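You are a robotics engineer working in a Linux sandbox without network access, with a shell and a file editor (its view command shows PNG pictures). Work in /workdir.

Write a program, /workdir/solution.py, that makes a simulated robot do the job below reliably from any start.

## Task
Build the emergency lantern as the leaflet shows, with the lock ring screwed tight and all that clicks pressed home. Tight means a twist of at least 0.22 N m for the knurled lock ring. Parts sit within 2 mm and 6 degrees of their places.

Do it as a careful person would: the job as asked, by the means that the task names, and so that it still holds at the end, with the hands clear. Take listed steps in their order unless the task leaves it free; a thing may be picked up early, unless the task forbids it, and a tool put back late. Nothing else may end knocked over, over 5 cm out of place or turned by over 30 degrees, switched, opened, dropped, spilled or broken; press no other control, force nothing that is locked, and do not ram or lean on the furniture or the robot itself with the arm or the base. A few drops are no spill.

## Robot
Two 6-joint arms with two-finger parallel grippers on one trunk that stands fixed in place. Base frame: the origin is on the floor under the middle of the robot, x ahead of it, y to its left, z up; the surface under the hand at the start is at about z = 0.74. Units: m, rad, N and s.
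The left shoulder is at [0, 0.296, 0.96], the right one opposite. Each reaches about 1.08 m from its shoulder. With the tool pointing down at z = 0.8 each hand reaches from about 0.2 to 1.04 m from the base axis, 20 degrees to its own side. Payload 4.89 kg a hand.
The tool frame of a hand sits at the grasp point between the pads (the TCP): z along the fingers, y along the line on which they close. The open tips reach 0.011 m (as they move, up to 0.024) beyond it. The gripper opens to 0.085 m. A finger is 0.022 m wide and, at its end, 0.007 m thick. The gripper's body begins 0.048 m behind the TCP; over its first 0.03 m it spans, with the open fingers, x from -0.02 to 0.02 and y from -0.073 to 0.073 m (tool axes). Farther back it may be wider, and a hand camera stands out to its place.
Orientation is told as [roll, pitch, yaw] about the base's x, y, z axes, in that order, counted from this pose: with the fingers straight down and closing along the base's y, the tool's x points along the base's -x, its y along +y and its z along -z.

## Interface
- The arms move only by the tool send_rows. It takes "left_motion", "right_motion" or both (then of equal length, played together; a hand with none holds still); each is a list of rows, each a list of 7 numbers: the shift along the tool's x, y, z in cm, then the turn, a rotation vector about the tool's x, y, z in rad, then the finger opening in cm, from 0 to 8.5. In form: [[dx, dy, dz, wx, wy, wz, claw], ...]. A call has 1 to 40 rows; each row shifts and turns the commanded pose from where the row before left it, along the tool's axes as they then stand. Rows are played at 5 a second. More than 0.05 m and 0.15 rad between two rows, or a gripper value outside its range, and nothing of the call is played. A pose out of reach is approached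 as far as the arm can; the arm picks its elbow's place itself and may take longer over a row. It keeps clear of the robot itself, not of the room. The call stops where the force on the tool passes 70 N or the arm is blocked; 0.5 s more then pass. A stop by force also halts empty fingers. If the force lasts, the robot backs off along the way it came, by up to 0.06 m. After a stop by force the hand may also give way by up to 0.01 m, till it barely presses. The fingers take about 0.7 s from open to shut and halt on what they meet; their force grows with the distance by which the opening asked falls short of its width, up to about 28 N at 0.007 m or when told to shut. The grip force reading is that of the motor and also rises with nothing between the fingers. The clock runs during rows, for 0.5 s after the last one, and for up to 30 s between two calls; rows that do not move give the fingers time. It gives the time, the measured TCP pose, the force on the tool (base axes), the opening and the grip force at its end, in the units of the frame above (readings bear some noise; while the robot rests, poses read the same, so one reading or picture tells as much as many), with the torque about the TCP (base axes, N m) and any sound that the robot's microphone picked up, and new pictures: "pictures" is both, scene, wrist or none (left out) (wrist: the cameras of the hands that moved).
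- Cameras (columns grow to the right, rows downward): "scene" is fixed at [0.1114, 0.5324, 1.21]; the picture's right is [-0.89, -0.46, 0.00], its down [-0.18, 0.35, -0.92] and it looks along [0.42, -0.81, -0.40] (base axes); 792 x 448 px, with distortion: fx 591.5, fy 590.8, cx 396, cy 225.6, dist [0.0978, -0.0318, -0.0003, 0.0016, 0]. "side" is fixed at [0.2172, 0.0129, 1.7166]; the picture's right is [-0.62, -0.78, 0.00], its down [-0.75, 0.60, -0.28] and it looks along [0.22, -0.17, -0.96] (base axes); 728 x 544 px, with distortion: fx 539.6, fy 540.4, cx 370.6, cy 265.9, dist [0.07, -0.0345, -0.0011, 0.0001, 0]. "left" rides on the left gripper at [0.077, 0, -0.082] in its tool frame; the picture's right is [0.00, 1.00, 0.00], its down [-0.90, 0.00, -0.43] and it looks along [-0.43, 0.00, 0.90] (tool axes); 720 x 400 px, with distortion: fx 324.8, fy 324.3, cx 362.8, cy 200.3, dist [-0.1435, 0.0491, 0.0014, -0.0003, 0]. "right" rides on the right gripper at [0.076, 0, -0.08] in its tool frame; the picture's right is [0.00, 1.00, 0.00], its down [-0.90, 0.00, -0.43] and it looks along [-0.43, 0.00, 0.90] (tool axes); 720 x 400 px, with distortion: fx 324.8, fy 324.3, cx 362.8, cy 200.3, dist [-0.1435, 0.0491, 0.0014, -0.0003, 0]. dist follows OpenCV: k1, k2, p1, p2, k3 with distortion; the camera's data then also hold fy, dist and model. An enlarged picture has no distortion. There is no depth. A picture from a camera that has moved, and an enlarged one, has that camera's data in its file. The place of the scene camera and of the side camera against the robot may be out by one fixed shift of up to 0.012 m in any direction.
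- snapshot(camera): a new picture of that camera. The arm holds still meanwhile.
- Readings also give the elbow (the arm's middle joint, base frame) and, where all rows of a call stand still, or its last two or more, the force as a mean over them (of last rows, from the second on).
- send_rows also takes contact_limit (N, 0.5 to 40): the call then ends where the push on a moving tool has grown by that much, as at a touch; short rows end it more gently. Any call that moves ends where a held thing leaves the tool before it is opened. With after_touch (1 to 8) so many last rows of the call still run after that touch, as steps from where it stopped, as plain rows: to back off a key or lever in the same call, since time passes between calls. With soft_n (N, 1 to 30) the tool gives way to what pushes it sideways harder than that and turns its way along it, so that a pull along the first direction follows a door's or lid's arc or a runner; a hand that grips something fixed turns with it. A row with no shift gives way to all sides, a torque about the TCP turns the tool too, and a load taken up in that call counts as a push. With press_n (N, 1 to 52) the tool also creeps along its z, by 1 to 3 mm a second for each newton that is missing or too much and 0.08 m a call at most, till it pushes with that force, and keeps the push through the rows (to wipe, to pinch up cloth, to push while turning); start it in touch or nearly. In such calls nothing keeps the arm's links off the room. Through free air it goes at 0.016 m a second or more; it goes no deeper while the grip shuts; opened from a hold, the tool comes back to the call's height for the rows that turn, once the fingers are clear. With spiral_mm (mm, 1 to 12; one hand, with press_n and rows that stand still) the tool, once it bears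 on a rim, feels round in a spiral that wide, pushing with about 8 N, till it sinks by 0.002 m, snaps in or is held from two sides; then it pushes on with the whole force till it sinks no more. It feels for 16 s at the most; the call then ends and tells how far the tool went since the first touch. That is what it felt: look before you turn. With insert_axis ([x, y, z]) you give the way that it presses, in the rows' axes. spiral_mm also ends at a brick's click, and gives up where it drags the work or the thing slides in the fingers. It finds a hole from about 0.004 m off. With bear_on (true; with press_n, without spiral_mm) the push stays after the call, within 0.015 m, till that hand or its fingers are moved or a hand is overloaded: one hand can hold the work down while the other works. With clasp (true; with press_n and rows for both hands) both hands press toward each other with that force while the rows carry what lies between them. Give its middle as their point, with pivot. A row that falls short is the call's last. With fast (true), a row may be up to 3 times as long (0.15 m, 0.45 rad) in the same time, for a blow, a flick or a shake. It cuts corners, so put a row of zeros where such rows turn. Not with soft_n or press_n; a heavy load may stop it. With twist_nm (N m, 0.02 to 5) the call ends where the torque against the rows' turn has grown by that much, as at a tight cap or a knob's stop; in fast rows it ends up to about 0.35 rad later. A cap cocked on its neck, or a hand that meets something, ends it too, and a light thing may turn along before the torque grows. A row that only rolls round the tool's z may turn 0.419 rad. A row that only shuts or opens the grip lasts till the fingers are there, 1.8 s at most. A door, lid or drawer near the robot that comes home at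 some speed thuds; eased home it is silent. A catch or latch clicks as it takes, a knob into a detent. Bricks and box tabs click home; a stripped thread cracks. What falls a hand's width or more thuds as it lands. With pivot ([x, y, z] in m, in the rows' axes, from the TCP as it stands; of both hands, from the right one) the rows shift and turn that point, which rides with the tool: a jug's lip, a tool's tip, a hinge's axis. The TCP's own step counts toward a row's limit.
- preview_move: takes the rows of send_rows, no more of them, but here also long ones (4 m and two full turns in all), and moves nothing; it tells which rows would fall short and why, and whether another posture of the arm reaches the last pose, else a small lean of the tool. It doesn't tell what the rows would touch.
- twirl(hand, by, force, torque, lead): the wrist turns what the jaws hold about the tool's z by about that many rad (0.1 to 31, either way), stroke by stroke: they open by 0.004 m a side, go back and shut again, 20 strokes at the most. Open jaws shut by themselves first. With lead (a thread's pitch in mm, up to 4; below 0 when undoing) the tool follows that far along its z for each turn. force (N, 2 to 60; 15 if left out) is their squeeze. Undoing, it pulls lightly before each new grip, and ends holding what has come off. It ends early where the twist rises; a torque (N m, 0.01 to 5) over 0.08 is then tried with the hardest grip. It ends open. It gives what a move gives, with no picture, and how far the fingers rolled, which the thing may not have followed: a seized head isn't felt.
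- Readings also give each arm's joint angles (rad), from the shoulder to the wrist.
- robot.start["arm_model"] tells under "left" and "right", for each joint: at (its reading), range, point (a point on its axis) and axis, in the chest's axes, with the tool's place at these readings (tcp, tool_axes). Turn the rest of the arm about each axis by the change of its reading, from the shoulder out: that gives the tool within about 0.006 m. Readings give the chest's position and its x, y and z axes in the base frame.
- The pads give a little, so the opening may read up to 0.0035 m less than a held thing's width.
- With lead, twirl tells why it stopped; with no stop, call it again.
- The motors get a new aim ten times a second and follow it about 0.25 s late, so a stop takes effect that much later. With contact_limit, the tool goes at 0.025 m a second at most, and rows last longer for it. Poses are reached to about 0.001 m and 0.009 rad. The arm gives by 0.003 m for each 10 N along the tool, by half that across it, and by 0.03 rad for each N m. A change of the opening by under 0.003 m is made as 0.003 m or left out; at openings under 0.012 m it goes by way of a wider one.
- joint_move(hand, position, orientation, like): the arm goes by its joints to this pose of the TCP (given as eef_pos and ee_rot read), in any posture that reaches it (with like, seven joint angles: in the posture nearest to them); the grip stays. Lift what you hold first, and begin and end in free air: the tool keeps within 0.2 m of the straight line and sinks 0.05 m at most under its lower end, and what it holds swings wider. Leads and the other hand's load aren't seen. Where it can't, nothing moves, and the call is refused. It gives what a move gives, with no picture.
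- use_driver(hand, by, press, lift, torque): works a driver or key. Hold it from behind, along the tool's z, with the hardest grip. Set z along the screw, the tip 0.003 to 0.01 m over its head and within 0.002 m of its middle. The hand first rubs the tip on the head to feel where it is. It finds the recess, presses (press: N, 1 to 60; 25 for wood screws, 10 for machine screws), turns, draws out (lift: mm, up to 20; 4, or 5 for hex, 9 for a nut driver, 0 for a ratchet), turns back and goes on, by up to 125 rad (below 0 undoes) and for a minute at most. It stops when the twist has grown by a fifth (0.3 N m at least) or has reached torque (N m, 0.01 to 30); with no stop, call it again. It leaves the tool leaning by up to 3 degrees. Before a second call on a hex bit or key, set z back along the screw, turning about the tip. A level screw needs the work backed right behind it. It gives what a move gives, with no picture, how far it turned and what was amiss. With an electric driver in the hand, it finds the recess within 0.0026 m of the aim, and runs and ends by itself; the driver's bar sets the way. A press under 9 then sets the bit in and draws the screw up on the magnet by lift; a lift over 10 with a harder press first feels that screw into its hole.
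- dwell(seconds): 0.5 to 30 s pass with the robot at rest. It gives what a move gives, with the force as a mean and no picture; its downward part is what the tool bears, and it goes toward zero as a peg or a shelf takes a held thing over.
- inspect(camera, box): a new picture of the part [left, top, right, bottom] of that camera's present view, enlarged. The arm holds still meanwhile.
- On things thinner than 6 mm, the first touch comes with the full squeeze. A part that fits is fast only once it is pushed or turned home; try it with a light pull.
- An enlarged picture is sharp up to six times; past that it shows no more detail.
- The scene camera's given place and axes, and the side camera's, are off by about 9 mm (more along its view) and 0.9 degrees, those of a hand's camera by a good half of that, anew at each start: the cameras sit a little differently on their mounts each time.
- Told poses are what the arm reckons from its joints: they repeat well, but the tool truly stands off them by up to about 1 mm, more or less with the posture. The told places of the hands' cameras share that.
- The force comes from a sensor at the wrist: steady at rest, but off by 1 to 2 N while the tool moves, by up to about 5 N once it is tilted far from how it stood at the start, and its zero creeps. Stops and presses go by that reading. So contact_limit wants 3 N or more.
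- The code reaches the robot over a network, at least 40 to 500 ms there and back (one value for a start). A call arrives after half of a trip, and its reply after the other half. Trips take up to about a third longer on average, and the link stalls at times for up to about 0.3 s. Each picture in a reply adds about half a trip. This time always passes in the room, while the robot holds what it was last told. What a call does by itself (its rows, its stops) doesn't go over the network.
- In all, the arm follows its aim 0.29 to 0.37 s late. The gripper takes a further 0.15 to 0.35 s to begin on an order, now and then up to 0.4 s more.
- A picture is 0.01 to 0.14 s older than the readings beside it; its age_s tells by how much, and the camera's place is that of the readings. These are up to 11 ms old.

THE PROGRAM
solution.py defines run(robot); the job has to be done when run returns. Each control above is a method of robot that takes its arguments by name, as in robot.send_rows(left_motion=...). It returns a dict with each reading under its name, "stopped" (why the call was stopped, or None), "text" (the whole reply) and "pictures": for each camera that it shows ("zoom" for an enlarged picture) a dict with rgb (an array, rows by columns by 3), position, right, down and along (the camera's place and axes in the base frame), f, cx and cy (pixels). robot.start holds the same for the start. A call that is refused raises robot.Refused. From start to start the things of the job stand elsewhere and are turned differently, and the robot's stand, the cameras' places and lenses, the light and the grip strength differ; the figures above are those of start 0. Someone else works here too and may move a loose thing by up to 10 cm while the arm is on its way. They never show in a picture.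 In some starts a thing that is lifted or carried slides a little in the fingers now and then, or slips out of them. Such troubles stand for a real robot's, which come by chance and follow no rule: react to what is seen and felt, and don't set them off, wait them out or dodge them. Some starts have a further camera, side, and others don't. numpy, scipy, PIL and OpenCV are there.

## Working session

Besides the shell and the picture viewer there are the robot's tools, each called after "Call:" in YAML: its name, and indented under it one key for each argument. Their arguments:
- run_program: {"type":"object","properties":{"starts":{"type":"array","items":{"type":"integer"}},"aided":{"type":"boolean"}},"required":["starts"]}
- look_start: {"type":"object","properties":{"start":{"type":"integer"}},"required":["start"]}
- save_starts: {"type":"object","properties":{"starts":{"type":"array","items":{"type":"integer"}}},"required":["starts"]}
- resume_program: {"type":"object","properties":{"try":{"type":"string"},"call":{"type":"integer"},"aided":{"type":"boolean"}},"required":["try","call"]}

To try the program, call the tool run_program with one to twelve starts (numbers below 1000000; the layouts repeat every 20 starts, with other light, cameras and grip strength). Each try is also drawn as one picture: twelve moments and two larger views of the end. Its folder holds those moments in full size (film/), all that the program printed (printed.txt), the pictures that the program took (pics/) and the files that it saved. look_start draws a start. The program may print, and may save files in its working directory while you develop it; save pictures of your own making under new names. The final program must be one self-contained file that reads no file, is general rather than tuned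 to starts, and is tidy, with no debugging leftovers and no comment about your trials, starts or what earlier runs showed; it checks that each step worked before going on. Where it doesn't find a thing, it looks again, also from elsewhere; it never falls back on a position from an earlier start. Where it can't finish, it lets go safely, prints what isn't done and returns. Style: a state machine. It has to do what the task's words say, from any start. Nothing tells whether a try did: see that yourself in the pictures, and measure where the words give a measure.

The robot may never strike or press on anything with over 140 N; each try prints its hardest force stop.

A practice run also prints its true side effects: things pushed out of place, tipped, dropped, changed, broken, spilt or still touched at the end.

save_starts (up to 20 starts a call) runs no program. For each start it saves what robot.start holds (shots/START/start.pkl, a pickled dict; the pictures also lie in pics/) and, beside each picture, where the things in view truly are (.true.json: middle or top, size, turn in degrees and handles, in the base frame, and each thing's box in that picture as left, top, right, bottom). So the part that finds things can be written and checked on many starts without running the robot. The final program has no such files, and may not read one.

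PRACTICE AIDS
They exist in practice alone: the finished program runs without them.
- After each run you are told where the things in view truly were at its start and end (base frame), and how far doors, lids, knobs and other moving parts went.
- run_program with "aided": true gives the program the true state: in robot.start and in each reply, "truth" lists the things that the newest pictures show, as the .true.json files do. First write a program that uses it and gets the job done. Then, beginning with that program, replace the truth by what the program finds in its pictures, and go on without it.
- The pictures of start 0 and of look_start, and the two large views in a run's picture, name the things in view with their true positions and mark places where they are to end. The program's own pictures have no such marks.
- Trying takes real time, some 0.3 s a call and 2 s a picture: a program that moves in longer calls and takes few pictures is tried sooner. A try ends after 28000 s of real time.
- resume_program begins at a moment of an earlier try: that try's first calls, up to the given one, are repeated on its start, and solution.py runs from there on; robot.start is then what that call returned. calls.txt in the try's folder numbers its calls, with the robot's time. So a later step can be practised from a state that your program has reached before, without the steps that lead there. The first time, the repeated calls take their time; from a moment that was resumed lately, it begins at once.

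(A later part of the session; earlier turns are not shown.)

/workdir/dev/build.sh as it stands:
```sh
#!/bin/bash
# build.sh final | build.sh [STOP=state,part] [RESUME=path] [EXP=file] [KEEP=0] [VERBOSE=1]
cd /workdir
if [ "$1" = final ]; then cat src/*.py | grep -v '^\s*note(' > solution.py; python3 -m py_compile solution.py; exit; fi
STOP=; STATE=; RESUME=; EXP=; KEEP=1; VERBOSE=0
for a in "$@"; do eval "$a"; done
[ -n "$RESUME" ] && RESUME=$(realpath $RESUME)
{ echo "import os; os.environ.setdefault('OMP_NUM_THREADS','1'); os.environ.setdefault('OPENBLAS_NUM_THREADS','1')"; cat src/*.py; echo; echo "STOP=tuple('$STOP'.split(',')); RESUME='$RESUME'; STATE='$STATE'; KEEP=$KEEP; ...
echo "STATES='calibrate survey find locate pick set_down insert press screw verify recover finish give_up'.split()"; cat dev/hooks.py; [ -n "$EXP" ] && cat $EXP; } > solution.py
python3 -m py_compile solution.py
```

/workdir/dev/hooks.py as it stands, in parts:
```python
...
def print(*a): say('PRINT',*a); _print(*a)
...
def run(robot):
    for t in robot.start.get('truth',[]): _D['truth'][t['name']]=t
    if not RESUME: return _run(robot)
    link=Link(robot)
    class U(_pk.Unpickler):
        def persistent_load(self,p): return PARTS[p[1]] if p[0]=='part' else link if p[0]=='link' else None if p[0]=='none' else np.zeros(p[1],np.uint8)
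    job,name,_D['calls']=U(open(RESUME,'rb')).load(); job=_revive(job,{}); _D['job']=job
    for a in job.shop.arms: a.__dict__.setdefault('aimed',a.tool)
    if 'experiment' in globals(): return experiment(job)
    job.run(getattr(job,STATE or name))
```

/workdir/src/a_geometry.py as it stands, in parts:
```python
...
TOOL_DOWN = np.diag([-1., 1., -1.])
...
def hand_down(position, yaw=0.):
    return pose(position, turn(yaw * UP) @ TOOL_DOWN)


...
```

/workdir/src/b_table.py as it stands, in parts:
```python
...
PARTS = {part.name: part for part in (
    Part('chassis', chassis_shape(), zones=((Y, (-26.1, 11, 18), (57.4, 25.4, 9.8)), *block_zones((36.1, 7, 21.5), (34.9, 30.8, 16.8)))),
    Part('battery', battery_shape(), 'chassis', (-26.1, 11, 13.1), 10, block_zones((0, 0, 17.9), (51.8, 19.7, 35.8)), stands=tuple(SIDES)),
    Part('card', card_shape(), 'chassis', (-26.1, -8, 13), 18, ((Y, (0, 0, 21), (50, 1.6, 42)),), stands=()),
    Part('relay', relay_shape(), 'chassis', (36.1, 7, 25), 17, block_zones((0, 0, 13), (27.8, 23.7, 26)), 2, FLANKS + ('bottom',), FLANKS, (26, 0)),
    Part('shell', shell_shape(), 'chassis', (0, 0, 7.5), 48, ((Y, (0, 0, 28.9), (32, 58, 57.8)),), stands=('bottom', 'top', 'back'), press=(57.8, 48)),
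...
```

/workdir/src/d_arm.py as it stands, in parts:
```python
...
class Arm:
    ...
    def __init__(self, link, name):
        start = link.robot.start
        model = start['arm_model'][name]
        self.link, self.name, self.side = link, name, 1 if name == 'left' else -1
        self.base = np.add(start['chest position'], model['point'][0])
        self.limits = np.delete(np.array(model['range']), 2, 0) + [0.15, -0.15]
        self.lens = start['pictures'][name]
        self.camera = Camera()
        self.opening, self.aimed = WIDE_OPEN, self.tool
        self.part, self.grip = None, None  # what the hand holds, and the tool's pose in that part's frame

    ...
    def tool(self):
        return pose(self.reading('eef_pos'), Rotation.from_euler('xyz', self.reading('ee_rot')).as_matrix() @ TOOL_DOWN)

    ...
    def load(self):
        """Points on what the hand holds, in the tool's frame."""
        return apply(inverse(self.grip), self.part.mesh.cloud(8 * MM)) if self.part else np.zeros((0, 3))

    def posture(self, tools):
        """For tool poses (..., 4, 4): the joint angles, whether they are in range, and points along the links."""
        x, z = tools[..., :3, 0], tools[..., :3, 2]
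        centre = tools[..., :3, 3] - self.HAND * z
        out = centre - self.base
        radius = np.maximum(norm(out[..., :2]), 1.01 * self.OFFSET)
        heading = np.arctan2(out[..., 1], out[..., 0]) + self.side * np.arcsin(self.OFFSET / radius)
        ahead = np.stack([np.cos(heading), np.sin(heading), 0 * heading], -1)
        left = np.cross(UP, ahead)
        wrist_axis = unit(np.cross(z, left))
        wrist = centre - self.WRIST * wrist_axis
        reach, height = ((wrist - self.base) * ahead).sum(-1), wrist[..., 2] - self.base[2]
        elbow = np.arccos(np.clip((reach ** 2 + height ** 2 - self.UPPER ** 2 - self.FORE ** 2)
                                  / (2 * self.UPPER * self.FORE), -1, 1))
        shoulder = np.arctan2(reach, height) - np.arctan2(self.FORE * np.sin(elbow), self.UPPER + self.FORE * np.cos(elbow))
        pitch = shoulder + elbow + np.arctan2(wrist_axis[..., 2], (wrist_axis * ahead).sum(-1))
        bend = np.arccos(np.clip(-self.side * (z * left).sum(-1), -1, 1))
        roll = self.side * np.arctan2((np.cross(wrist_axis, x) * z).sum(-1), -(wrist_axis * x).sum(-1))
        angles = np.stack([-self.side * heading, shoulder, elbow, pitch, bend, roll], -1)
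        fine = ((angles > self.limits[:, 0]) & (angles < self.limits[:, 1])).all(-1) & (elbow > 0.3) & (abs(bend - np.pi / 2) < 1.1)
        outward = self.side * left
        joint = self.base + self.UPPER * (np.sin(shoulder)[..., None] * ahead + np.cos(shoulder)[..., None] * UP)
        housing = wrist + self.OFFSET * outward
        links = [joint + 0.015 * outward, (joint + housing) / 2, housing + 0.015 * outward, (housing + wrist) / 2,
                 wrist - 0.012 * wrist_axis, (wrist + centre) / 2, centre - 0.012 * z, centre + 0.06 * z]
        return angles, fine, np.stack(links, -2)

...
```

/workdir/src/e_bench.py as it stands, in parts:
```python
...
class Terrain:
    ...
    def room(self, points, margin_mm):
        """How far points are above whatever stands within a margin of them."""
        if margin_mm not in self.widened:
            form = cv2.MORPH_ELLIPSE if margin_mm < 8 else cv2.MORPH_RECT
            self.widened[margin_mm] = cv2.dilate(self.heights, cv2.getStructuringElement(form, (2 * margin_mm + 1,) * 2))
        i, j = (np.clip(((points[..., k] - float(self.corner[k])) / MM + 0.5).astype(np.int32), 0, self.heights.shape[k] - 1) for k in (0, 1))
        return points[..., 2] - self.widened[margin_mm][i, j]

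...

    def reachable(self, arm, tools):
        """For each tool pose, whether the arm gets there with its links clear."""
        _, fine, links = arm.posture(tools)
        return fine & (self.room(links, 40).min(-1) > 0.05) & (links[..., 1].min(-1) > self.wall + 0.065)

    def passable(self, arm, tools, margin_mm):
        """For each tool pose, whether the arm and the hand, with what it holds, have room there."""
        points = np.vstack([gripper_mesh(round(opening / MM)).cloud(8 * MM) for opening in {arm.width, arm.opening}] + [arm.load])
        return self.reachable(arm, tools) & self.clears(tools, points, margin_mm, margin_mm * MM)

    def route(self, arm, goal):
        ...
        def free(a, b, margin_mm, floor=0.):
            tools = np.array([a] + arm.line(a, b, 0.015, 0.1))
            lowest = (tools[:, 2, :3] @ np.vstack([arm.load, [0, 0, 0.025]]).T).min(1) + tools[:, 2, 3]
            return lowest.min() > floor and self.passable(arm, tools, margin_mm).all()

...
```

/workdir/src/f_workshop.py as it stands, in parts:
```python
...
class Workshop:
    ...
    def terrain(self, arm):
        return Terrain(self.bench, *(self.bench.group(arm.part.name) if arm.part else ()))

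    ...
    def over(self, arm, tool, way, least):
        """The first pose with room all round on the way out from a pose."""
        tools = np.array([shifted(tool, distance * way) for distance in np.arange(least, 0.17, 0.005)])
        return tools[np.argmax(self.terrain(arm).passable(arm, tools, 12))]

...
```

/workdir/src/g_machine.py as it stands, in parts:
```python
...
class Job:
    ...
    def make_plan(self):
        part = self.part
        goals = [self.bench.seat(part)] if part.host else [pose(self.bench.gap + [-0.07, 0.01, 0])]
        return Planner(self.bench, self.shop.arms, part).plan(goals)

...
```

Call:
resume_program:
  try: "014_start1"
  call: 193
  aided: true

```text
start 1: the program crashed; ended at 407 s after 14 calls; force stops 0; side effects: none; picture: runs/015_start1/film.png
truly, at the start (base frame, m): lantern chassis middle [0.609, -0.173, 0.755], turned 168.0 degrees; blue battery block middle [0.689, 0.165, 0.764], turned -122.0 degrees; red driver card middle [0.59, 0.032, 0.767], turned -94.0 degrees; rocker switch panel middle [0.56, 0.098, 0.762], turned -135.0 degrees; charging jack panel middle [0.576, 0.152, 0.762], turned -79.0 degrees; finned diode block middle [0.481, -0.293, 0.759], turned -135.0 degrees; lamp reflector middle [0.553, -0.287, 0.755], turned 41.0 degrees; white diffuser dome middle [0.57, -0.349, 0.773], turned -90.0 degrees; lantern relay middle [0.459, 0.027, 0.756], turned -28.0 degrees; slotted lantern shell middle [0.695, 0.047, 0.775], turned 140.0 degrees; lantern deck middle [0.66, -0.357, 0.762], turned -90.0 degrees; knurled lock ring middle [0.623, -0.479, 0.751], turned 70.0 degrees; orange dimmer knob middle [0.554, -0.408, 0.753], turned 179.0 degrees; yellow lantern fuse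 middle [0.548, -0.518, 0.744], turned 130.0 degrees; lantern handle middle [0.725, -0.357, 0.794], turned -90.0 degrees; lantern lamp parts board middle [0.605, -0.357, 0.75], turned -90.0 degrees
truly, at the end (base frame, m): lantern chassis middle [0.536, -0.13, 0.755], turned 0.0 degrees; blue battery block middle [0.51, -0.12, 0.771], turned -1.0 degrees; red driver card middle [0.51, -0.141, 0.774], turned -1.0 degrees; rocker switch panel middle [0.56, 0.098, 0.762], turned -135.0 degrees; charging jack panel middle [0.576, 0.152, 0.762], turned -79.0 degrees; finned diode block middle [0.481, -0.293, 0.759], turned -135.0 degrees; lamp reflector middle [0.553, -0.287, 0.755], turned 41.0 degrees; white diffuser dome middle [0.57, -0.349, 0.773], turned -90.0 degrees; lantern relay middle [0.572, -0.123, 0.773], turned 0.0 degrees; slotted lantern shell middle [0.695, 0.047, 0.775], turned 140.0 degrees; lantern deck middle [0.66, -0.357, 0.762], turned -90.0 degrees; knurled lock ring middle [0.623, -0.479, 0.751], turned 70.0 degrees; orange dimmer knob middle [0.554, -0.408, 0.753], turned 179.0 degrees; yellow lantern fuse middle [0.548, -0.518, 0.744], turned 130.0 degrees; lantern handle middle [0.725, -0.357, 0.794], turned -90.0 degrees; lantern body parts board middle [0.606, 0.076, 0.75], turned -94.0 degrees
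Traceback (most recent call last):
  File "solution.py", line 1756, in run
    job.run(getattr(job,STATE or name))
    ~~~~~~~^^^^^^^^^^^^^^^^^^^^^^^^^^^^
  File "solution.py", line 1594, in run
    state = state()
  File "solution.py", line 1742, in g
    return f(self)
  File "solution.py", line 1667, in verify
    self.shop.seat_error(self.plan.arm, self.part)
    ~~~~~~~~~~~~~~~~~~~~^^^^^^^^^^^^^^^^^^^^^^^^^^
  File "solution.py", line 1576, in seat_error
    self.refit(host, wide)
    ~~~~~~~~~~^^^^^^^^^^^^
  File "solution.py", line 1452, in refit
    note('outline', round(score, 2))
    ~~~~^^^^^^^^^^^^^^^^^^^^^^^^^^^^
  File "solution.py", line 1704, in note
    T,arm=a[:2]; r=arm.link.reply; d=arm.tool
    ^^^^^
ValueError: not enough values to unpack (expected 2, got 1)
```

```bash
cd /workdir && grep -v "slid \|reach \|closed " runs/015*/log.txt | awk '/== locate shell/{s=1} /== locate deck/{s=0} !s || /push|press|seated|heard|PRINT/'
```

```text
[193] == press relay clock 377 real 75 cpu 0 
[196] press off [0 0 5.3] [0 -0.1 0.1] F [0 -0 1] w 0.0 TOUCH 4
[197] press off [-0.1 0.1 5.3] [0 -0.1 0.1] F [0 -0 1] w 0.0 TOUCH 10
[198]    >> heard: snap
[198] press off [0.1 0.1 3.3] [0 -0.1 0.1] F [0 -0 0] w 0.0 TOUCH 16
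[199] press off [0 0 0.5] [0 -0.1 0.1] F [0 -0 2] w 0.0 TOUCH 24
[200] press off [0.3 0.2 0.5] [0 -0.1 0.1] F [-1 -0 5] w 0.0 TOUCH 33
[201] == verify relay clock 398 real 89 cpu 1 
[207] refit chassis 0.66 moved [-0.1 -1.0 -0.6 -0.1 -0.1 -0.2] terr [-0 -1 1] tilt 0/0 yaw -0/0.0
```

```bash
cd /workdir && sed -i "s/note('outline', round(score, 2))/note('outline', f'{score:.2f}')/" src/f_workshop.py && dev/build.sh RESUME=runs/015_start1/s0201_verify.pkl STOP=locate,fuse
```

```text
(no output)
```

Call:
resume_program:
  try: "015_start1"
  call: 201
  aided: true

```text
start 1: the program ran to its end; ended at 783 s after 189 calls; force stops 0; side effects: none; picture: runs/016_start1/film.png
truly, at the start (base frame, m): lantern chassis middle [0.609, -0.173, 0.755], turned 168.0 degrees; blue battery block middle [0.689, 0.165, 0.764], turned -122.0 degrees; red driver card middle [0.59, 0.032, 0.767], turned -94.0 degrees; rocker switch panel middle [0.56, 0.098, 0.762], turned -135.0 degrees; charging jack panel middle [0.576, 0.152, 0.762], turned -79.0 degrees; finned diode block middle [0.481, -0.293, 0.759], turned -135.0 degrees; lamp reflector middle [0.553, -0.287, 0.755], turned 41.0 degrees; white diffuser dome middle [0.57, -0.349, 0.773], turned -90.0 degrees; lantern relay middle [0.459, 0.027, 0.756], turned -28.0 degrees; slotted lantern shell middle [0.695, 0.047, 0.775], turned 140.0 degrees; lantern deck middle [0.66, -0.357, 0.762], turned -90.0 degrees; knurled lock ring middle [0.623, -0.479, 0.751], turned 70.0 degrees; orange dimmer knob middle [0.554, -0.408, 0.753], turned 179.0 degrees; yellow lantern fuse middle [0.548, -0.518, 0.744], turned 130.0 degrees; lantern handle middle [0.725, -0.357, 0.794], turned -90.0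 degrees; lantern lamp parts board middle [0.605, -0.357, 0.75], turned -90.0 degrees
truly, at the end (base frame, m): lantern chassis middle [0.536, -0.131, 0.755], turned 0.0 degrees; blue battery block middle [0.51, -0.12, 0.771], turned 0.0 degrees; red driver card middle [0.51, -0.142, 0.774], turned 0.0 degrees; rocker switch panel middle [0.505, -0.158, 0.79], turned 0.0 degrees; charging jack panel middle [0.565, -0.157, 0.79], turned 0.0 degrees; finned diode block middle [0.535, -0.131, 0.827], turned -120.0 degrees; lamp reflector middle [0.553, -0.287, 0.755], turned 41.0 degrees; white diffuser dome middle [0.57, -0.349, 0.773], turned -90.0 degrees; lantern relay middle [0.572, -0.123, 0.773], turned 0.0 degrees; slotted lantern shell middle [0.536, -0.131, 0.777], turned 0.0 degrees; lantern deck middle [0.536, -0.131, 0.817], turned 0.0 degrees; knurled lock ring middle [0.623, -0.479, 0.751], turned 70.0 degrees; orange dimmer knob middle [0.554, -0.408, 0.753], turned 179.0 degrees; yellow lantern fuse middle [0.548, -0.518, 0.744], turned 130.0 degrees; lantern handle middle [0.725, -0.357, 0.794], turned -90.0 degrees; lantern body parts board middle [0.606, 0.076, 0.75], turned -94.0 degrees
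locate: there is no free way for the arm
find: there is no free way for the arm
find: there is no free way for the arm
find: there is no free way for the arm
```

```bash
cd /workdir && grep -v "slid \|reach \|closed " runs/016*/log.txt | awk '/== locate shell/{s=1} /== locate deck/{s=0} !s || /push|press|seated|heard|PRINT/'
```

```text
[201] == verify relay clock 398 real 14 cpu 1 
[207] refit chassis 0.66 moved [0 -1.0 -0.4 0.1 0 -0.2] terr [-0 -1 1] tilt 0/0 yaw -0/0.0
[207] outline 0.87
[207] seated relay 0.68 moved [-0.2 0.2 1.3 -1.3 0.3 -0.2] terr [-0 -1 1] tilt 1/0 yaw -1/0.0
[229] push off [-0.2 -0.2 2.3] [-0.1 0.1 0.2] F [0 0 2] w 58.0 TOUCH 5
[230] push off [0.1 -0.1 2.2] [-0.1 0.1 0.2] F [0 1 2] w 58.0 TOUCH 12
[233] == press shell clock 467 real 60 cpu 4 
[236] press off [0.3 0.1 2.0] [0.3 -0.1 0.1] F [0 -0 1] w 48.1 TOUCH 4
[237] press off [0.5 0.2 1.8] [0 -0.2 0.1] F [0 0 2] w 48.1 TOUCH 10
[238] press off [0.6 0.3 1.7] [0 -0.1 0.1] F [0 0 3] w 48.1 TOUCH 16
[239]    >> heard: snap
[239] press off [-0.2 0.1 0.8] [-0.1 -0.4 0] F [0 -1 4] w 45.2 TOUCH 24
[240] press off [0.1 1.2 0.7] [-0.3 -0.3 0] F [-1 -0 7] w 45.5 TOUCH 33
[247] seated shell 0.84 moved [-0.6 0 0.6 -0.5 -0.1 -0.1] terr [-0 -0 0] tilt 0/0 yaw -0/0.0
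[270] push off [0.3 -0.5 0.8] [0.1 -0.1 -0.2] F [0 -0 1] w 7.3 TOUCH 5
[271] push off [0.1 -0.4 0.8] [0 -0.2 -0.2] F [0 0 2] w 7.3 TOUCH 12
[280] seated rocker 0.60 moved [-0.4 0.3 0.2 0.3 -0.3 0.5] terr [1 1 1] tilt 0/0 yaw 1/0.0
[303] push off [0.4 -0.2 0.9] [0 0 0.1] F [-0 -0 2] w 7.3 TOUCH 5
[304] push off [0.5 -0.4 0.9] [0 0 0.1] F [-0 0 2] w 7.3 TOUCH 12
[313] seated jack 0.58 moved [-0.5 0.3 0 0.4 -0.1 0.6] terr [0 1 1] tilt 0/0 yaw 1/0.0
[313] == locate deck clock 630 real 168 cpu 14 
[320] locate deck 0.76  terr [0 0 3] tilt 0/0 yaw -90/-90.0
[320] == pick deck clock 652 real 182 cpu 17 right cost 0.9 w 14 gap 7/7 tilt 0/0 final True grip [-43.4   0.   42.7]
[322] refit deck 0.76 moved [0.3 -0.5 0 0 0 0] terr [1 -0 3] tilt 0/0 yaw -90/-90.0
[322] outline 0.85
[328] grip deck 0.71 moved [0 -0.1 0 0.1 0 0] terr [1 0 2] tilt 0/0 yaw -90/-90.0
[328] == insert deck clock 666 real 190 cpu 18 
[330] refit shell 0.84 moved [0.6 -1.1 0 -0.2 0 -0.2] terr [0 -1 1] tilt 0/0 yaw -0/0.0
[330] outline 0.94
[331] grip deck 0.71 moved [0 0 0 0.1 0 0] terr [1 0 3] tilt 0/0 yaw 0/0.0
[333] aim off [0.1 -0.6 9.1] [0 -0.1 0.2] F [0 -0 -0] w 14.0 
[334] grip deck 0.67 moved [0 0 0 0 0.1 0] terr [0 1 3] tilt 0/0 yaw -0/0.0
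[335] push off [0 0.1 3.0] [0 0 0.2] F [0 0 -0] w 14.0 TOUCH 5
[336] push off [-0.2 0 0.7] [0.2 -0.4 0.3] F [-0 0 1] w 14.0 TOUCH 12
[339] == press deck clock 683 real 204 cpu 18 
[344] press off [0.5 0.2 2.6] [0 0 -0.2] F [-0 -0 2] w 35.9 TOUCH 4
[345] press off [0.2 0 2.5] [0.1 -0.1 -0.2] F [0 -0 2] w 35.9 TOUCH 10
[346] press off [0.4 0.2 2.4] [0.1 -0.1 -0.2] F [1 -0 3] w 35.9 TOUCH 16
[347]    >> heard: snap
[347] press off [0 0.2 1.3] [0.1 -0.1 -0.2] F [0 -1 4] w 35.9 TOUCH 24
[348] press off [0 0.2 1.4] [0.2 -0.2 -0.2] F [0 -0 5] w 33.3 TOUCH 33
[349] == verify deck clock 706 real 221 cpu 18 
[355] refit shell 0.21 moved [-0.3 0 -1.5 0.1 0 0.5] terr [-0 0 -1] tilt 0/0 yaw 0/0.0
[355] outline 0.90
[355] seated deck 0.67 moved [-0.1 0.2 1.4 0.1 -0.1 -0.1] terr [-0 0 3] tilt 0/0 yaw 0/0.0
[355] == locate diode clock 718 real 229 cpu 19 
[361] locate diode 0.64  terr [0 -0 0] tilt 0/0 yaw 180/-135.0
[361] == pick diode clock 735 real 240 cpu 21 right cost 1.6 w 34 gap 7/7 tilt 0/0 final True grip [ 0.   0.  34.7]
[363] refit diode 0.69 moved [0.5 0 0 0 0 0] terr [1 -0 0] tilt 0/0 yaw 180/-135.0
[363] outline 0.78
[369] grip diode 0.65 moved [0 0 0 0 -0.2 0] terr [0 -1 1] tilt 0/0 yaw 180/-135.0
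[369] == insert diode clock 752 real 250 cpu 21 
[371] refit deck 0.73 moved [-0.2 -0.2 0.9 0 0 -0.2] terr [-0 0 3] tilt 0/0 yaw 0/0.0
[371] outline 0.82
[372] grip diode 0.70 moved [0 0 0 0 0 0] terr [1 -0 1] tilt 0/0 yaw -165/-120.0
[378] aim off [-0.5 -0.1 12.4] [0 -0.3 0.3] F [0 -1 0] w 34.1 
[379] grip diode 0.64 moved [0 0 0 0 -0.1 0] terr [0 -0 1] tilt 0/0 yaw -165/-119.0
[380] push off [0.1 0.3 1.2] [-0.2 0 -0.2] F [0 0 2] w 34.1 TOUCH 5
[381] push off [0 0.2 1.1] [0 -0.2 -0.2] F [1 -0 1] w 34.1 TOUCH 12
[384] == verify diode clock 773 real 267 cpu 22 
[390] refit deck 0.68 moved [0.1 0.2 0.6 0 0 0] terr [-0 0 3] tilt 0/0 yaw 0/0.0
[390] outline 0.78
[390] seated diode 0.67 moved [-0.6 -0.1 0.3 0.3 0 1.9] terr [0 0 1] tilt 0/0 yaw -163/-120.0
[390] == locate reflector clock 783 real 274 cpu 23 
[390] PRINT locate: there is no free way for the arm
[390] == recover reflector clock 783 real 275 cpu 24 
[390] == find reflector clock 783 real 275 cpu 24 
[390] PRINT find: there is no free way for the arm
[390] == recover reflector clock 783 real 275 cpu 24 
[390] == find reflector clock 783 real 275 cpu 24 
[390] PRINT find: there is no free way for the arm
[390] == recover reflector clock 783 real 275 cpu 24 
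[390] == find reflector clock 783 real 275 cpu 24 
[390] PRINT find: there is no free way for the arm
```

```bash
cd /workdir && cat >> dev/lib.py <<'EOF'

def state(f):
    """loads a pickled Job offline; the arms stand at their aimed poses"""
    class L: pass
    link=L(); link.reply={}; link.clicks=0
    class U(pickle.Unpickler):
        def persistent_load(self,p): return PARTS[p[1]] if p[0]=='part' else link if p[0]=='link' else None
    def rev(o,memo):
        if id(o) in memo: return memo[id(o)]
        if type(o) is dict and '__cls' in o:
            n=memo[id(o)]=object.__new__(globals()[o['__cls']]); n.__dict__.update({k:rev(v,memo) for k,v in o.items() if k!='__cls'}); return n
        if type(o) in(list,tuple): n=memo[id(o)]=type(o)(rev(v,memo) for v in o); return n
        return o
    job=rev(U(open(f,'rb')).load()[0],{})
    for a in job.shop.arms: place(a,a.aimed)
    return job
def place(a,T):
    a.aimed=T; a.link.reply.update({f'{a.name}_eef_pos':T[:3,3],f'{a.name}_ee_rot':Rotation.from_matrix(T[:3,:3]@TOOL_DOWN).as_euler('xyz'),f'{a.name}_width':a.opening})
def note(*a): pass
EOF
cat > /tmp/t13.py <<'EOF'
exec(open('/workdir/dev/lib.py').read())
job=state('runs/016_start1/s0390_locate.pkl'); sh=job.shop
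print(job.make_plan().arm.name)
for a in sh.arms:
    t=sh.terrain(a); print(a.name,a.tool[:3,3],a.posture(a.tool)[:2],t.reachable(a,a.tool[None]),a.posture(a.tool)[2][:,1].min(),t.wall)
    g=hand_down(a.base+[.25,0,.17]); print('park',a.posture(g)[:2],a.posture(g)[2][:,1].min())
EOF
python3 /tmp/t13.py
```

```text
left
right [ 0.56 -0.13  0.9 ] (array([ 0.25,  0.48,  1.57,  1.7 ,  1.48, -2.91]), np.False_) [False] -0.38600218731923913 -0.599510256611847
park (array([-0.57, -0.69,  2.05,  1.35,  1.57, -0.57]), np.True_) -0.4921884792180905
left [0.31 0.42 1.13] (array([-0.57, -0.69,  2.05,  1.35,  1.57, -0.57]), np.True_) [ True] 0.28685478665036074 -0.599510256611847
park (array([-0.57, -0.69,  2.05,  1.35,  1.57, -0.57]), np.True_) 0.28708792713250403
```

```bash
cd /workdir && python3 - <<'EOF'
p='src/d_arm.py'; s=open(p).read()
s=s.replace(" 2, 0) + [0.15, -0.15]"," 2, 0)\n        self.limits[2, 0], self.limits[4] = 0.15, (0.3, np.pi - 0.3)  # not with the elbow or the wrist stretched out")
s=s.replace("the joint angles, whether they are in range, and","the joint angles, how far they are from their limits, and")
s=s.replace("        fine = ((angles > self.limits[:, 0]) & (angles < self.limits[:, 1])).all(-1) & (elbow > 0.3) & (abs(bend - np.pi / 2) < 1.1)\n","        spare = np.minimum(angles - self.limits[:, 0], self.limits[:, 1] - angles).min(-1)\n")
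s=s.replace("return angles, fine, np","return angles, spare, np")
open(p,'w').write(s)
p='src/e_bench.py'; s=open(p).read()
s=s.replace('''    def reachable(self, arm, tools):
        """For each tool pose, whether the arm gets there with its links clear."""
        _, fine, links = arm.posture(tools)
        return fine & (self.room(links, 40).min(-1) > 0.05) & (links[..., 1].min(-1) > self.wall + 0.065)

    def passable(self, arm, tools, margin_mm):''','''    def reachable(self, arm, tools, reserve=1):
        """For each tool pose, whether the arm gets there with its links clear; a goal wants more reserve than a path."""
        _, spare, links = arm.posture(tools)
        return (spare > 0.04 + 0.11 * reserve) & (self.room(links, 40).min(-1) > 0.04 + 0.01 * reserve) \\
            & (links[..., 1].min(-1) > self.wall + 0.059 + 0.006 * reserve)

    def passable(self, arm, tools, margin_mm, reserve=1):''')
s=s.replace("return self.reachable(arm, tools) & self.clears","return self.reachable(arm, tools, reserve) & self.clears")
s=s.replace("self.passable(arm, tools, margin_mm).all()","self.passable(arm, tools, margin_mm, 0).all()")
open(p,'w').write(s)
p='src/f_workshop.py'; s=open(p).read()
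s=s.replace("passable(arm, tools, 12))]","passable(arm, tools, 12, 0))]")
open(p,'w').write(s)
p='dev/hooks.py'; s=open(p).read()
s=s.replace("    for a in job.shop.arms: a.__dict__.setdefault('aimed',a.tool)\n","    for a in job.shop.arms:\n        if abs(a.limits[5,1])<3: a.limits=a.limits+[-.15,.15]; a.limits[2,0],a.limits[4]=.15,(.3,np.pi-.3)\n")
open(p,'w').write(s)
EOF
dev/build.sh RESUME=runs/016_start1/s0390_locate.pkl STOP=locate,fuse
```

```text
(no output)
```

Call:
resume_program:
  try: "016_start1"
  call: 390
  aided: true

```text
start 1: the program ran to its end; ended at 1005 s after 100 calls; force stops 0; side effects: none; picture: runs/017_start1/film.png
truly, at the start (base frame, m): lantern chassis middle [0.609, -0.173, 0.755], turned 168.0 degrees; blue battery block middle [0.689, 0.165, 0.764], turned -122.0 degrees; red driver card middle [0.59, 0.032, 0.767], turned -94.0 degrees; rocker switch panel middle [0.56, 0.098, 0.762], turned -135.0 degrees; charging jack panel middle [0.576, 0.152, 0.762], turned -79.0 degrees; finned diode block middle [0.481, -0.293, 0.759], turned -135.0 degrees; lamp reflector middle [0.553, -0.287, 0.755], turned 41.0 degrees; white diffuser dome middle [0.57, -0.349, 0.773], turned -90.0 degrees; lantern relay middle [0.459, 0.027, 0.756], turned -28.0 degrees; slotted lantern shell middle [0.695, 0.047, 0.775], turned 140.0 degrees; lantern deck middle [0.66, -0.357, 0.762], turned -90.0 degrees; knurled lock ring middle [0.623, -0.479, 0.751], turned 70.0 degrees; orange dimmer knob middle [0.554, -0.408, 0.753], turned 179.0 degrees; yellow lantern fuse middle [0.548, -0.518, 0.744], turned 130.0 degrees; lantern handle middle [0.725, -0.357, 0.794], turned -90.0 degrees; lantern lamp parts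 board middle [0.605, -0.357, 0.75], turned -90.0 degrees
truly, at the end (base frame, m): lantern chassis middle [0.536, -0.131, 0.755], turned 0.0 degrees; blue battery block middle [0.51, -0.12, 0.771], turned 0.0 degrees; red driver card middle [0.51, -0.141, 0.774], turned 0.0 degrees; rocker switch panel middle [0.506, -0.158, 0.79], turned 0.0 degrees; charging jack panel middle [0.566, -0.157, 0.79], turned 0.0 degrees; finned diode block middle [0.536, -0.131, 0.827], turned -120.0 degrees; lamp reflector middle [0.536, -0.131, 0.841], turned 42.0 degrees; white diffuser dome middle [0.537, -0.13, 0.848], turned -66.0 degrees; lantern relay middle [0.572, -0.123, 0.773], turned 0.0 degrees; slotted lantern shell middle [0.536, -0.131, 0.777], turned 0.0 degrees; lantern deck middle [0.536, -0.131, 0.817], turned 0.0 degrees; knurled lock ring middle [0.536, -0.131, 0.825], turned -168.0 degrees; orange dimmer knob middle [0.554, -0.408, 0.753], turned 179.0 degrees; yellow lantern fuse middle [0.548, -0.518, 0.744], turned 130.0 degrees; lantern handle middle [0.725, -0.357, 0.794], turned -90.0 degrees; lantern body parts board middle [0.606, 0.076, 0.75], turned -94.0 degrees
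```

```bash
cd /workdir && grep -v "slid \|outline \|closed " runs/017*/log.txt
```

```text
[390] == locate reflector clock 783 real 238 cpu 0 
[397] locate reflector 0.70  terr [1 1 1] tilt 0/0 yaw -180/41.0
[397] == pick reflector clock 806 real 253 cpu 4 left cost 0.4 w 36 gap 7/7 tilt 0/0 final True grip [ 0.  -0.  25.4]
[399] refit reflector 0.72 moved [0.2 -0.3 0 0 0 0] terr [1 1 1] tilt 0/0 yaw -180/41.0
[401] reach off [0 0.4 0.1] [0.1 -0.2 -0.2] F [-0 0 1] w 50.4 
[405] grip reflector 0.62 moved [0 0 0 0 -0.1 0] terr [1 0 1] tilt 0/0 yaw -180/42.0
[405] == insert reflector clock 824 real 263 cpu 4 
[407] refit deck 0.85 moved [-0.1 0.8 -0.6 0 0 0] terr [-0 1 3] tilt 0/0 yaw 0/0.0
[408] grip reflector 0.64 moved [0.1 0 0 0 0.1 0] terr [1 0 1] tilt 1/1 yaw -180/42.0
[410] aim off [0 0.1 12.2] [-0.1 0 -0.2] F [-1 -0 1] w 35.1 
[411] grip reflector 0.73 moved [0 0 0 0 0 0] terr [1 0 1] tilt 0/0 yaw 180/41.0
[412] push off [0.2 -0.2 1.1] [0 -0.1 -0.2] F [-0 -0 1] w 35.1 TOUCH 5
[413] push off [0.4 -0.4 1.1] [0 -0.1 -0.2] F [-1 -1 3] w 35.1 TOUCH 12
[416] == verify reflector clock 840 real 284 cpu 5 
[422] refit deck 0.67 moved [0 -0.1 0.7 0 -0.1 0] terr [-0 1 3] tilt 0/0 yaw 0/0.0
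[422] seated reflector 0.74 moved [-0.3 0.1 0.2 0.3 0 2.0] terr [1 1 1] tilt 0/0 yaw -178/42.0
[422] == locate dome clock 851 real 297 cpu 6 
[429] locate dome 0.73  terr [0 0 0] tilt 0/0 yaw -174/-90.0
[429] == pick dome clock 877 real 316 cpu 8 right cost 0.4 w 43 gap 7/4 tilt 0/0 final True grip [ 0.  -0.  25.1]
[431] refit dome 0.72 moved [0.1 -0.3 0 0 0 0.1] terr [0 -0 0] tilt 0/0 yaw -174/-90.0
[433] reach off [-0.2 -0.5 0.2] [-0.1 -0.2 0.1] F [0 -0 1] w 57.2 
[437] grip dome 0.27 moved [-0.4 -0.1 -0.1 -0.1 0 0] terr [0 -0 1] tilt 0/0 yaw -174/-90.0
[437] == insert dome clock 897 real 326 cpu 8 
[439] refit deck 0.73 moved [-0.3 -0.8 -0.1 0 0.1 -0.2] terr [-0 0 3] tilt 0/0 yaw -0/0.0
[440] grip dome 0.24 moved [-0.1 0 0 0 -0.1 0] terr [1 -0 1] tilt 0/0 yaw -150/-66.0
[442] aim off [0 0.2 34.5] [0 0.2 0.2] F [-0 0 1] w 42.4 
[443] grip dome 0.26 moved [0 0 0 0 0 0] terr [1 0 1] tilt 1/1 yaw -150/-66.0
[444] push off [0.5 0 0.2] [0 0.1 0.2] F [-0 -0 2] w 42.4 TOUCH 5
[445] push off [0.3 -0.2 0.1] [0.2 -0.1 0.2] F [0 0 1] w 42.4 TOUCH 12
[448] == verify dome clock 917 real 343 cpu 8 
[454] refit deck 0.57 moved [0.3 0.3 -0.4 -0.1 0 0.4] terr [-0 0 3] tilt 0/0 yaw 0/0.0
[454] seated dome 0.78 moved [-0.4 -0.7 0.2 0.4 0 0.6] terr [0 -0 1] tilt 0/0 yaw -149/-66.0
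[454] == locate ring clock 926 real 349 cpu 9 
[461] locate ring 0.60  terr [1 -0 1] tilt 10/10 yaw 177/70.0
[461] == pick ring clock 944 real 358 cpu 10 right cost 2.8 w 58 gap 7/4 tilt 20/30 final True grip [  0.  -10.1  23.5]
[463] refit ring 0.61 moved [-0.1 0.1 0 0 0 0.1] terr [1 0 1] tilt 10/10 yaw 178/70.0
[466] reach off [-0.4 -0.4 -0.2] [0 0 0] F [1 0 1] w 72.0 
[470] grip ring 0.76 moved [-0.5 0 -0.2 0.2 0.4 -0.1] terr [0 -1 1] tilt 10/10 yaw 178/70.0
[470] == insert ring clock 961 real 375 cpu 11 
[472] refit deck 0.33 moved [-0.1 -0.6 -0.5 0 0.1 -0.2] terr [-0 -0 2] tilt 0/0 yaw 0/0.0
[473] grip ring 0.73 moved [0 0 0 0.1 0 -0.1] terr [1 0 1] tilt 0/1 yaw -59/-167.0
[477] aim off [-0.1 0.2 65.0] [0.1 0 0] F [2 0 -0] w 57.7 
[478] grip ring 0.73 moved [0 0 0 0.1 0.1 0] terr [1 -0 1] tilt 0/1 yaw -60/-167.0
[480] push off [0.9 1.2 5.6] [0.2 0 0.1] F [2 -0 -1] w 57.7 TOUCH 5
[481] push off [0.9 0.8 5.2] [0 -0.1 0.1] F [1 0 0] w 57.7 TOUCH 12
[484] == verify ring clock 991 real 404 cpu 11 
[490] refit deck 0.59 moved [0.2 0.6 0.9 0 0 0] terr [-0 0 3] tilt 0/0 yaw 0/0.0
[490] seated ring 0.63 moved [0 0.1 4.0 0.4 -0.1 -2.7] terr [-0 0 0] tilt 0/0 yaw -63/-168.0
[490] == locate fuse clock 1005 real 413 cpu 12 
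```

```bash
cd /workdir; wc -l src/*.py dev/*; ls runs
```

```text
   214 src/a_geometry.py
   129 src/b_shapes.py
   152 src/b_table.py
   439 src/c_vision.py
   156 src/d_arm.py
   237 src/e_bench.py
   253 src/f_workshop.py
    94 src/g_machine.py
    63 dev/base.py
     2 dev/brief.py
    10 dev/build.sh
    30 dev/e1.py
    46 dev/e2.py
    22 dev/e3.py
   117 dev/geo.py
    81 dev/hooks.py
    73 dev/lib.py
    86 dev/models.py
    14 dev/mont.py
    83 dev/shapefit.py
    16 dev/show.py
    14 dev/sv.py
    13 dev/tagm.py
  2344 total
002_start0
003_start0
004_start0
005_start3
006_start100
006_start101
006_start102
006_start103
007_start104
007_start105
007_start106
007_start107
007_start108
007_start109
007_start110
007_start111
007_start112
007_start113
007_start114
007_start115
008_start116
008_start117
008_start118
008_start119
009_start1
010_start1
011_start1
012_start1
013_start1
014_start1
015_start1
016_start1
017_start1
```

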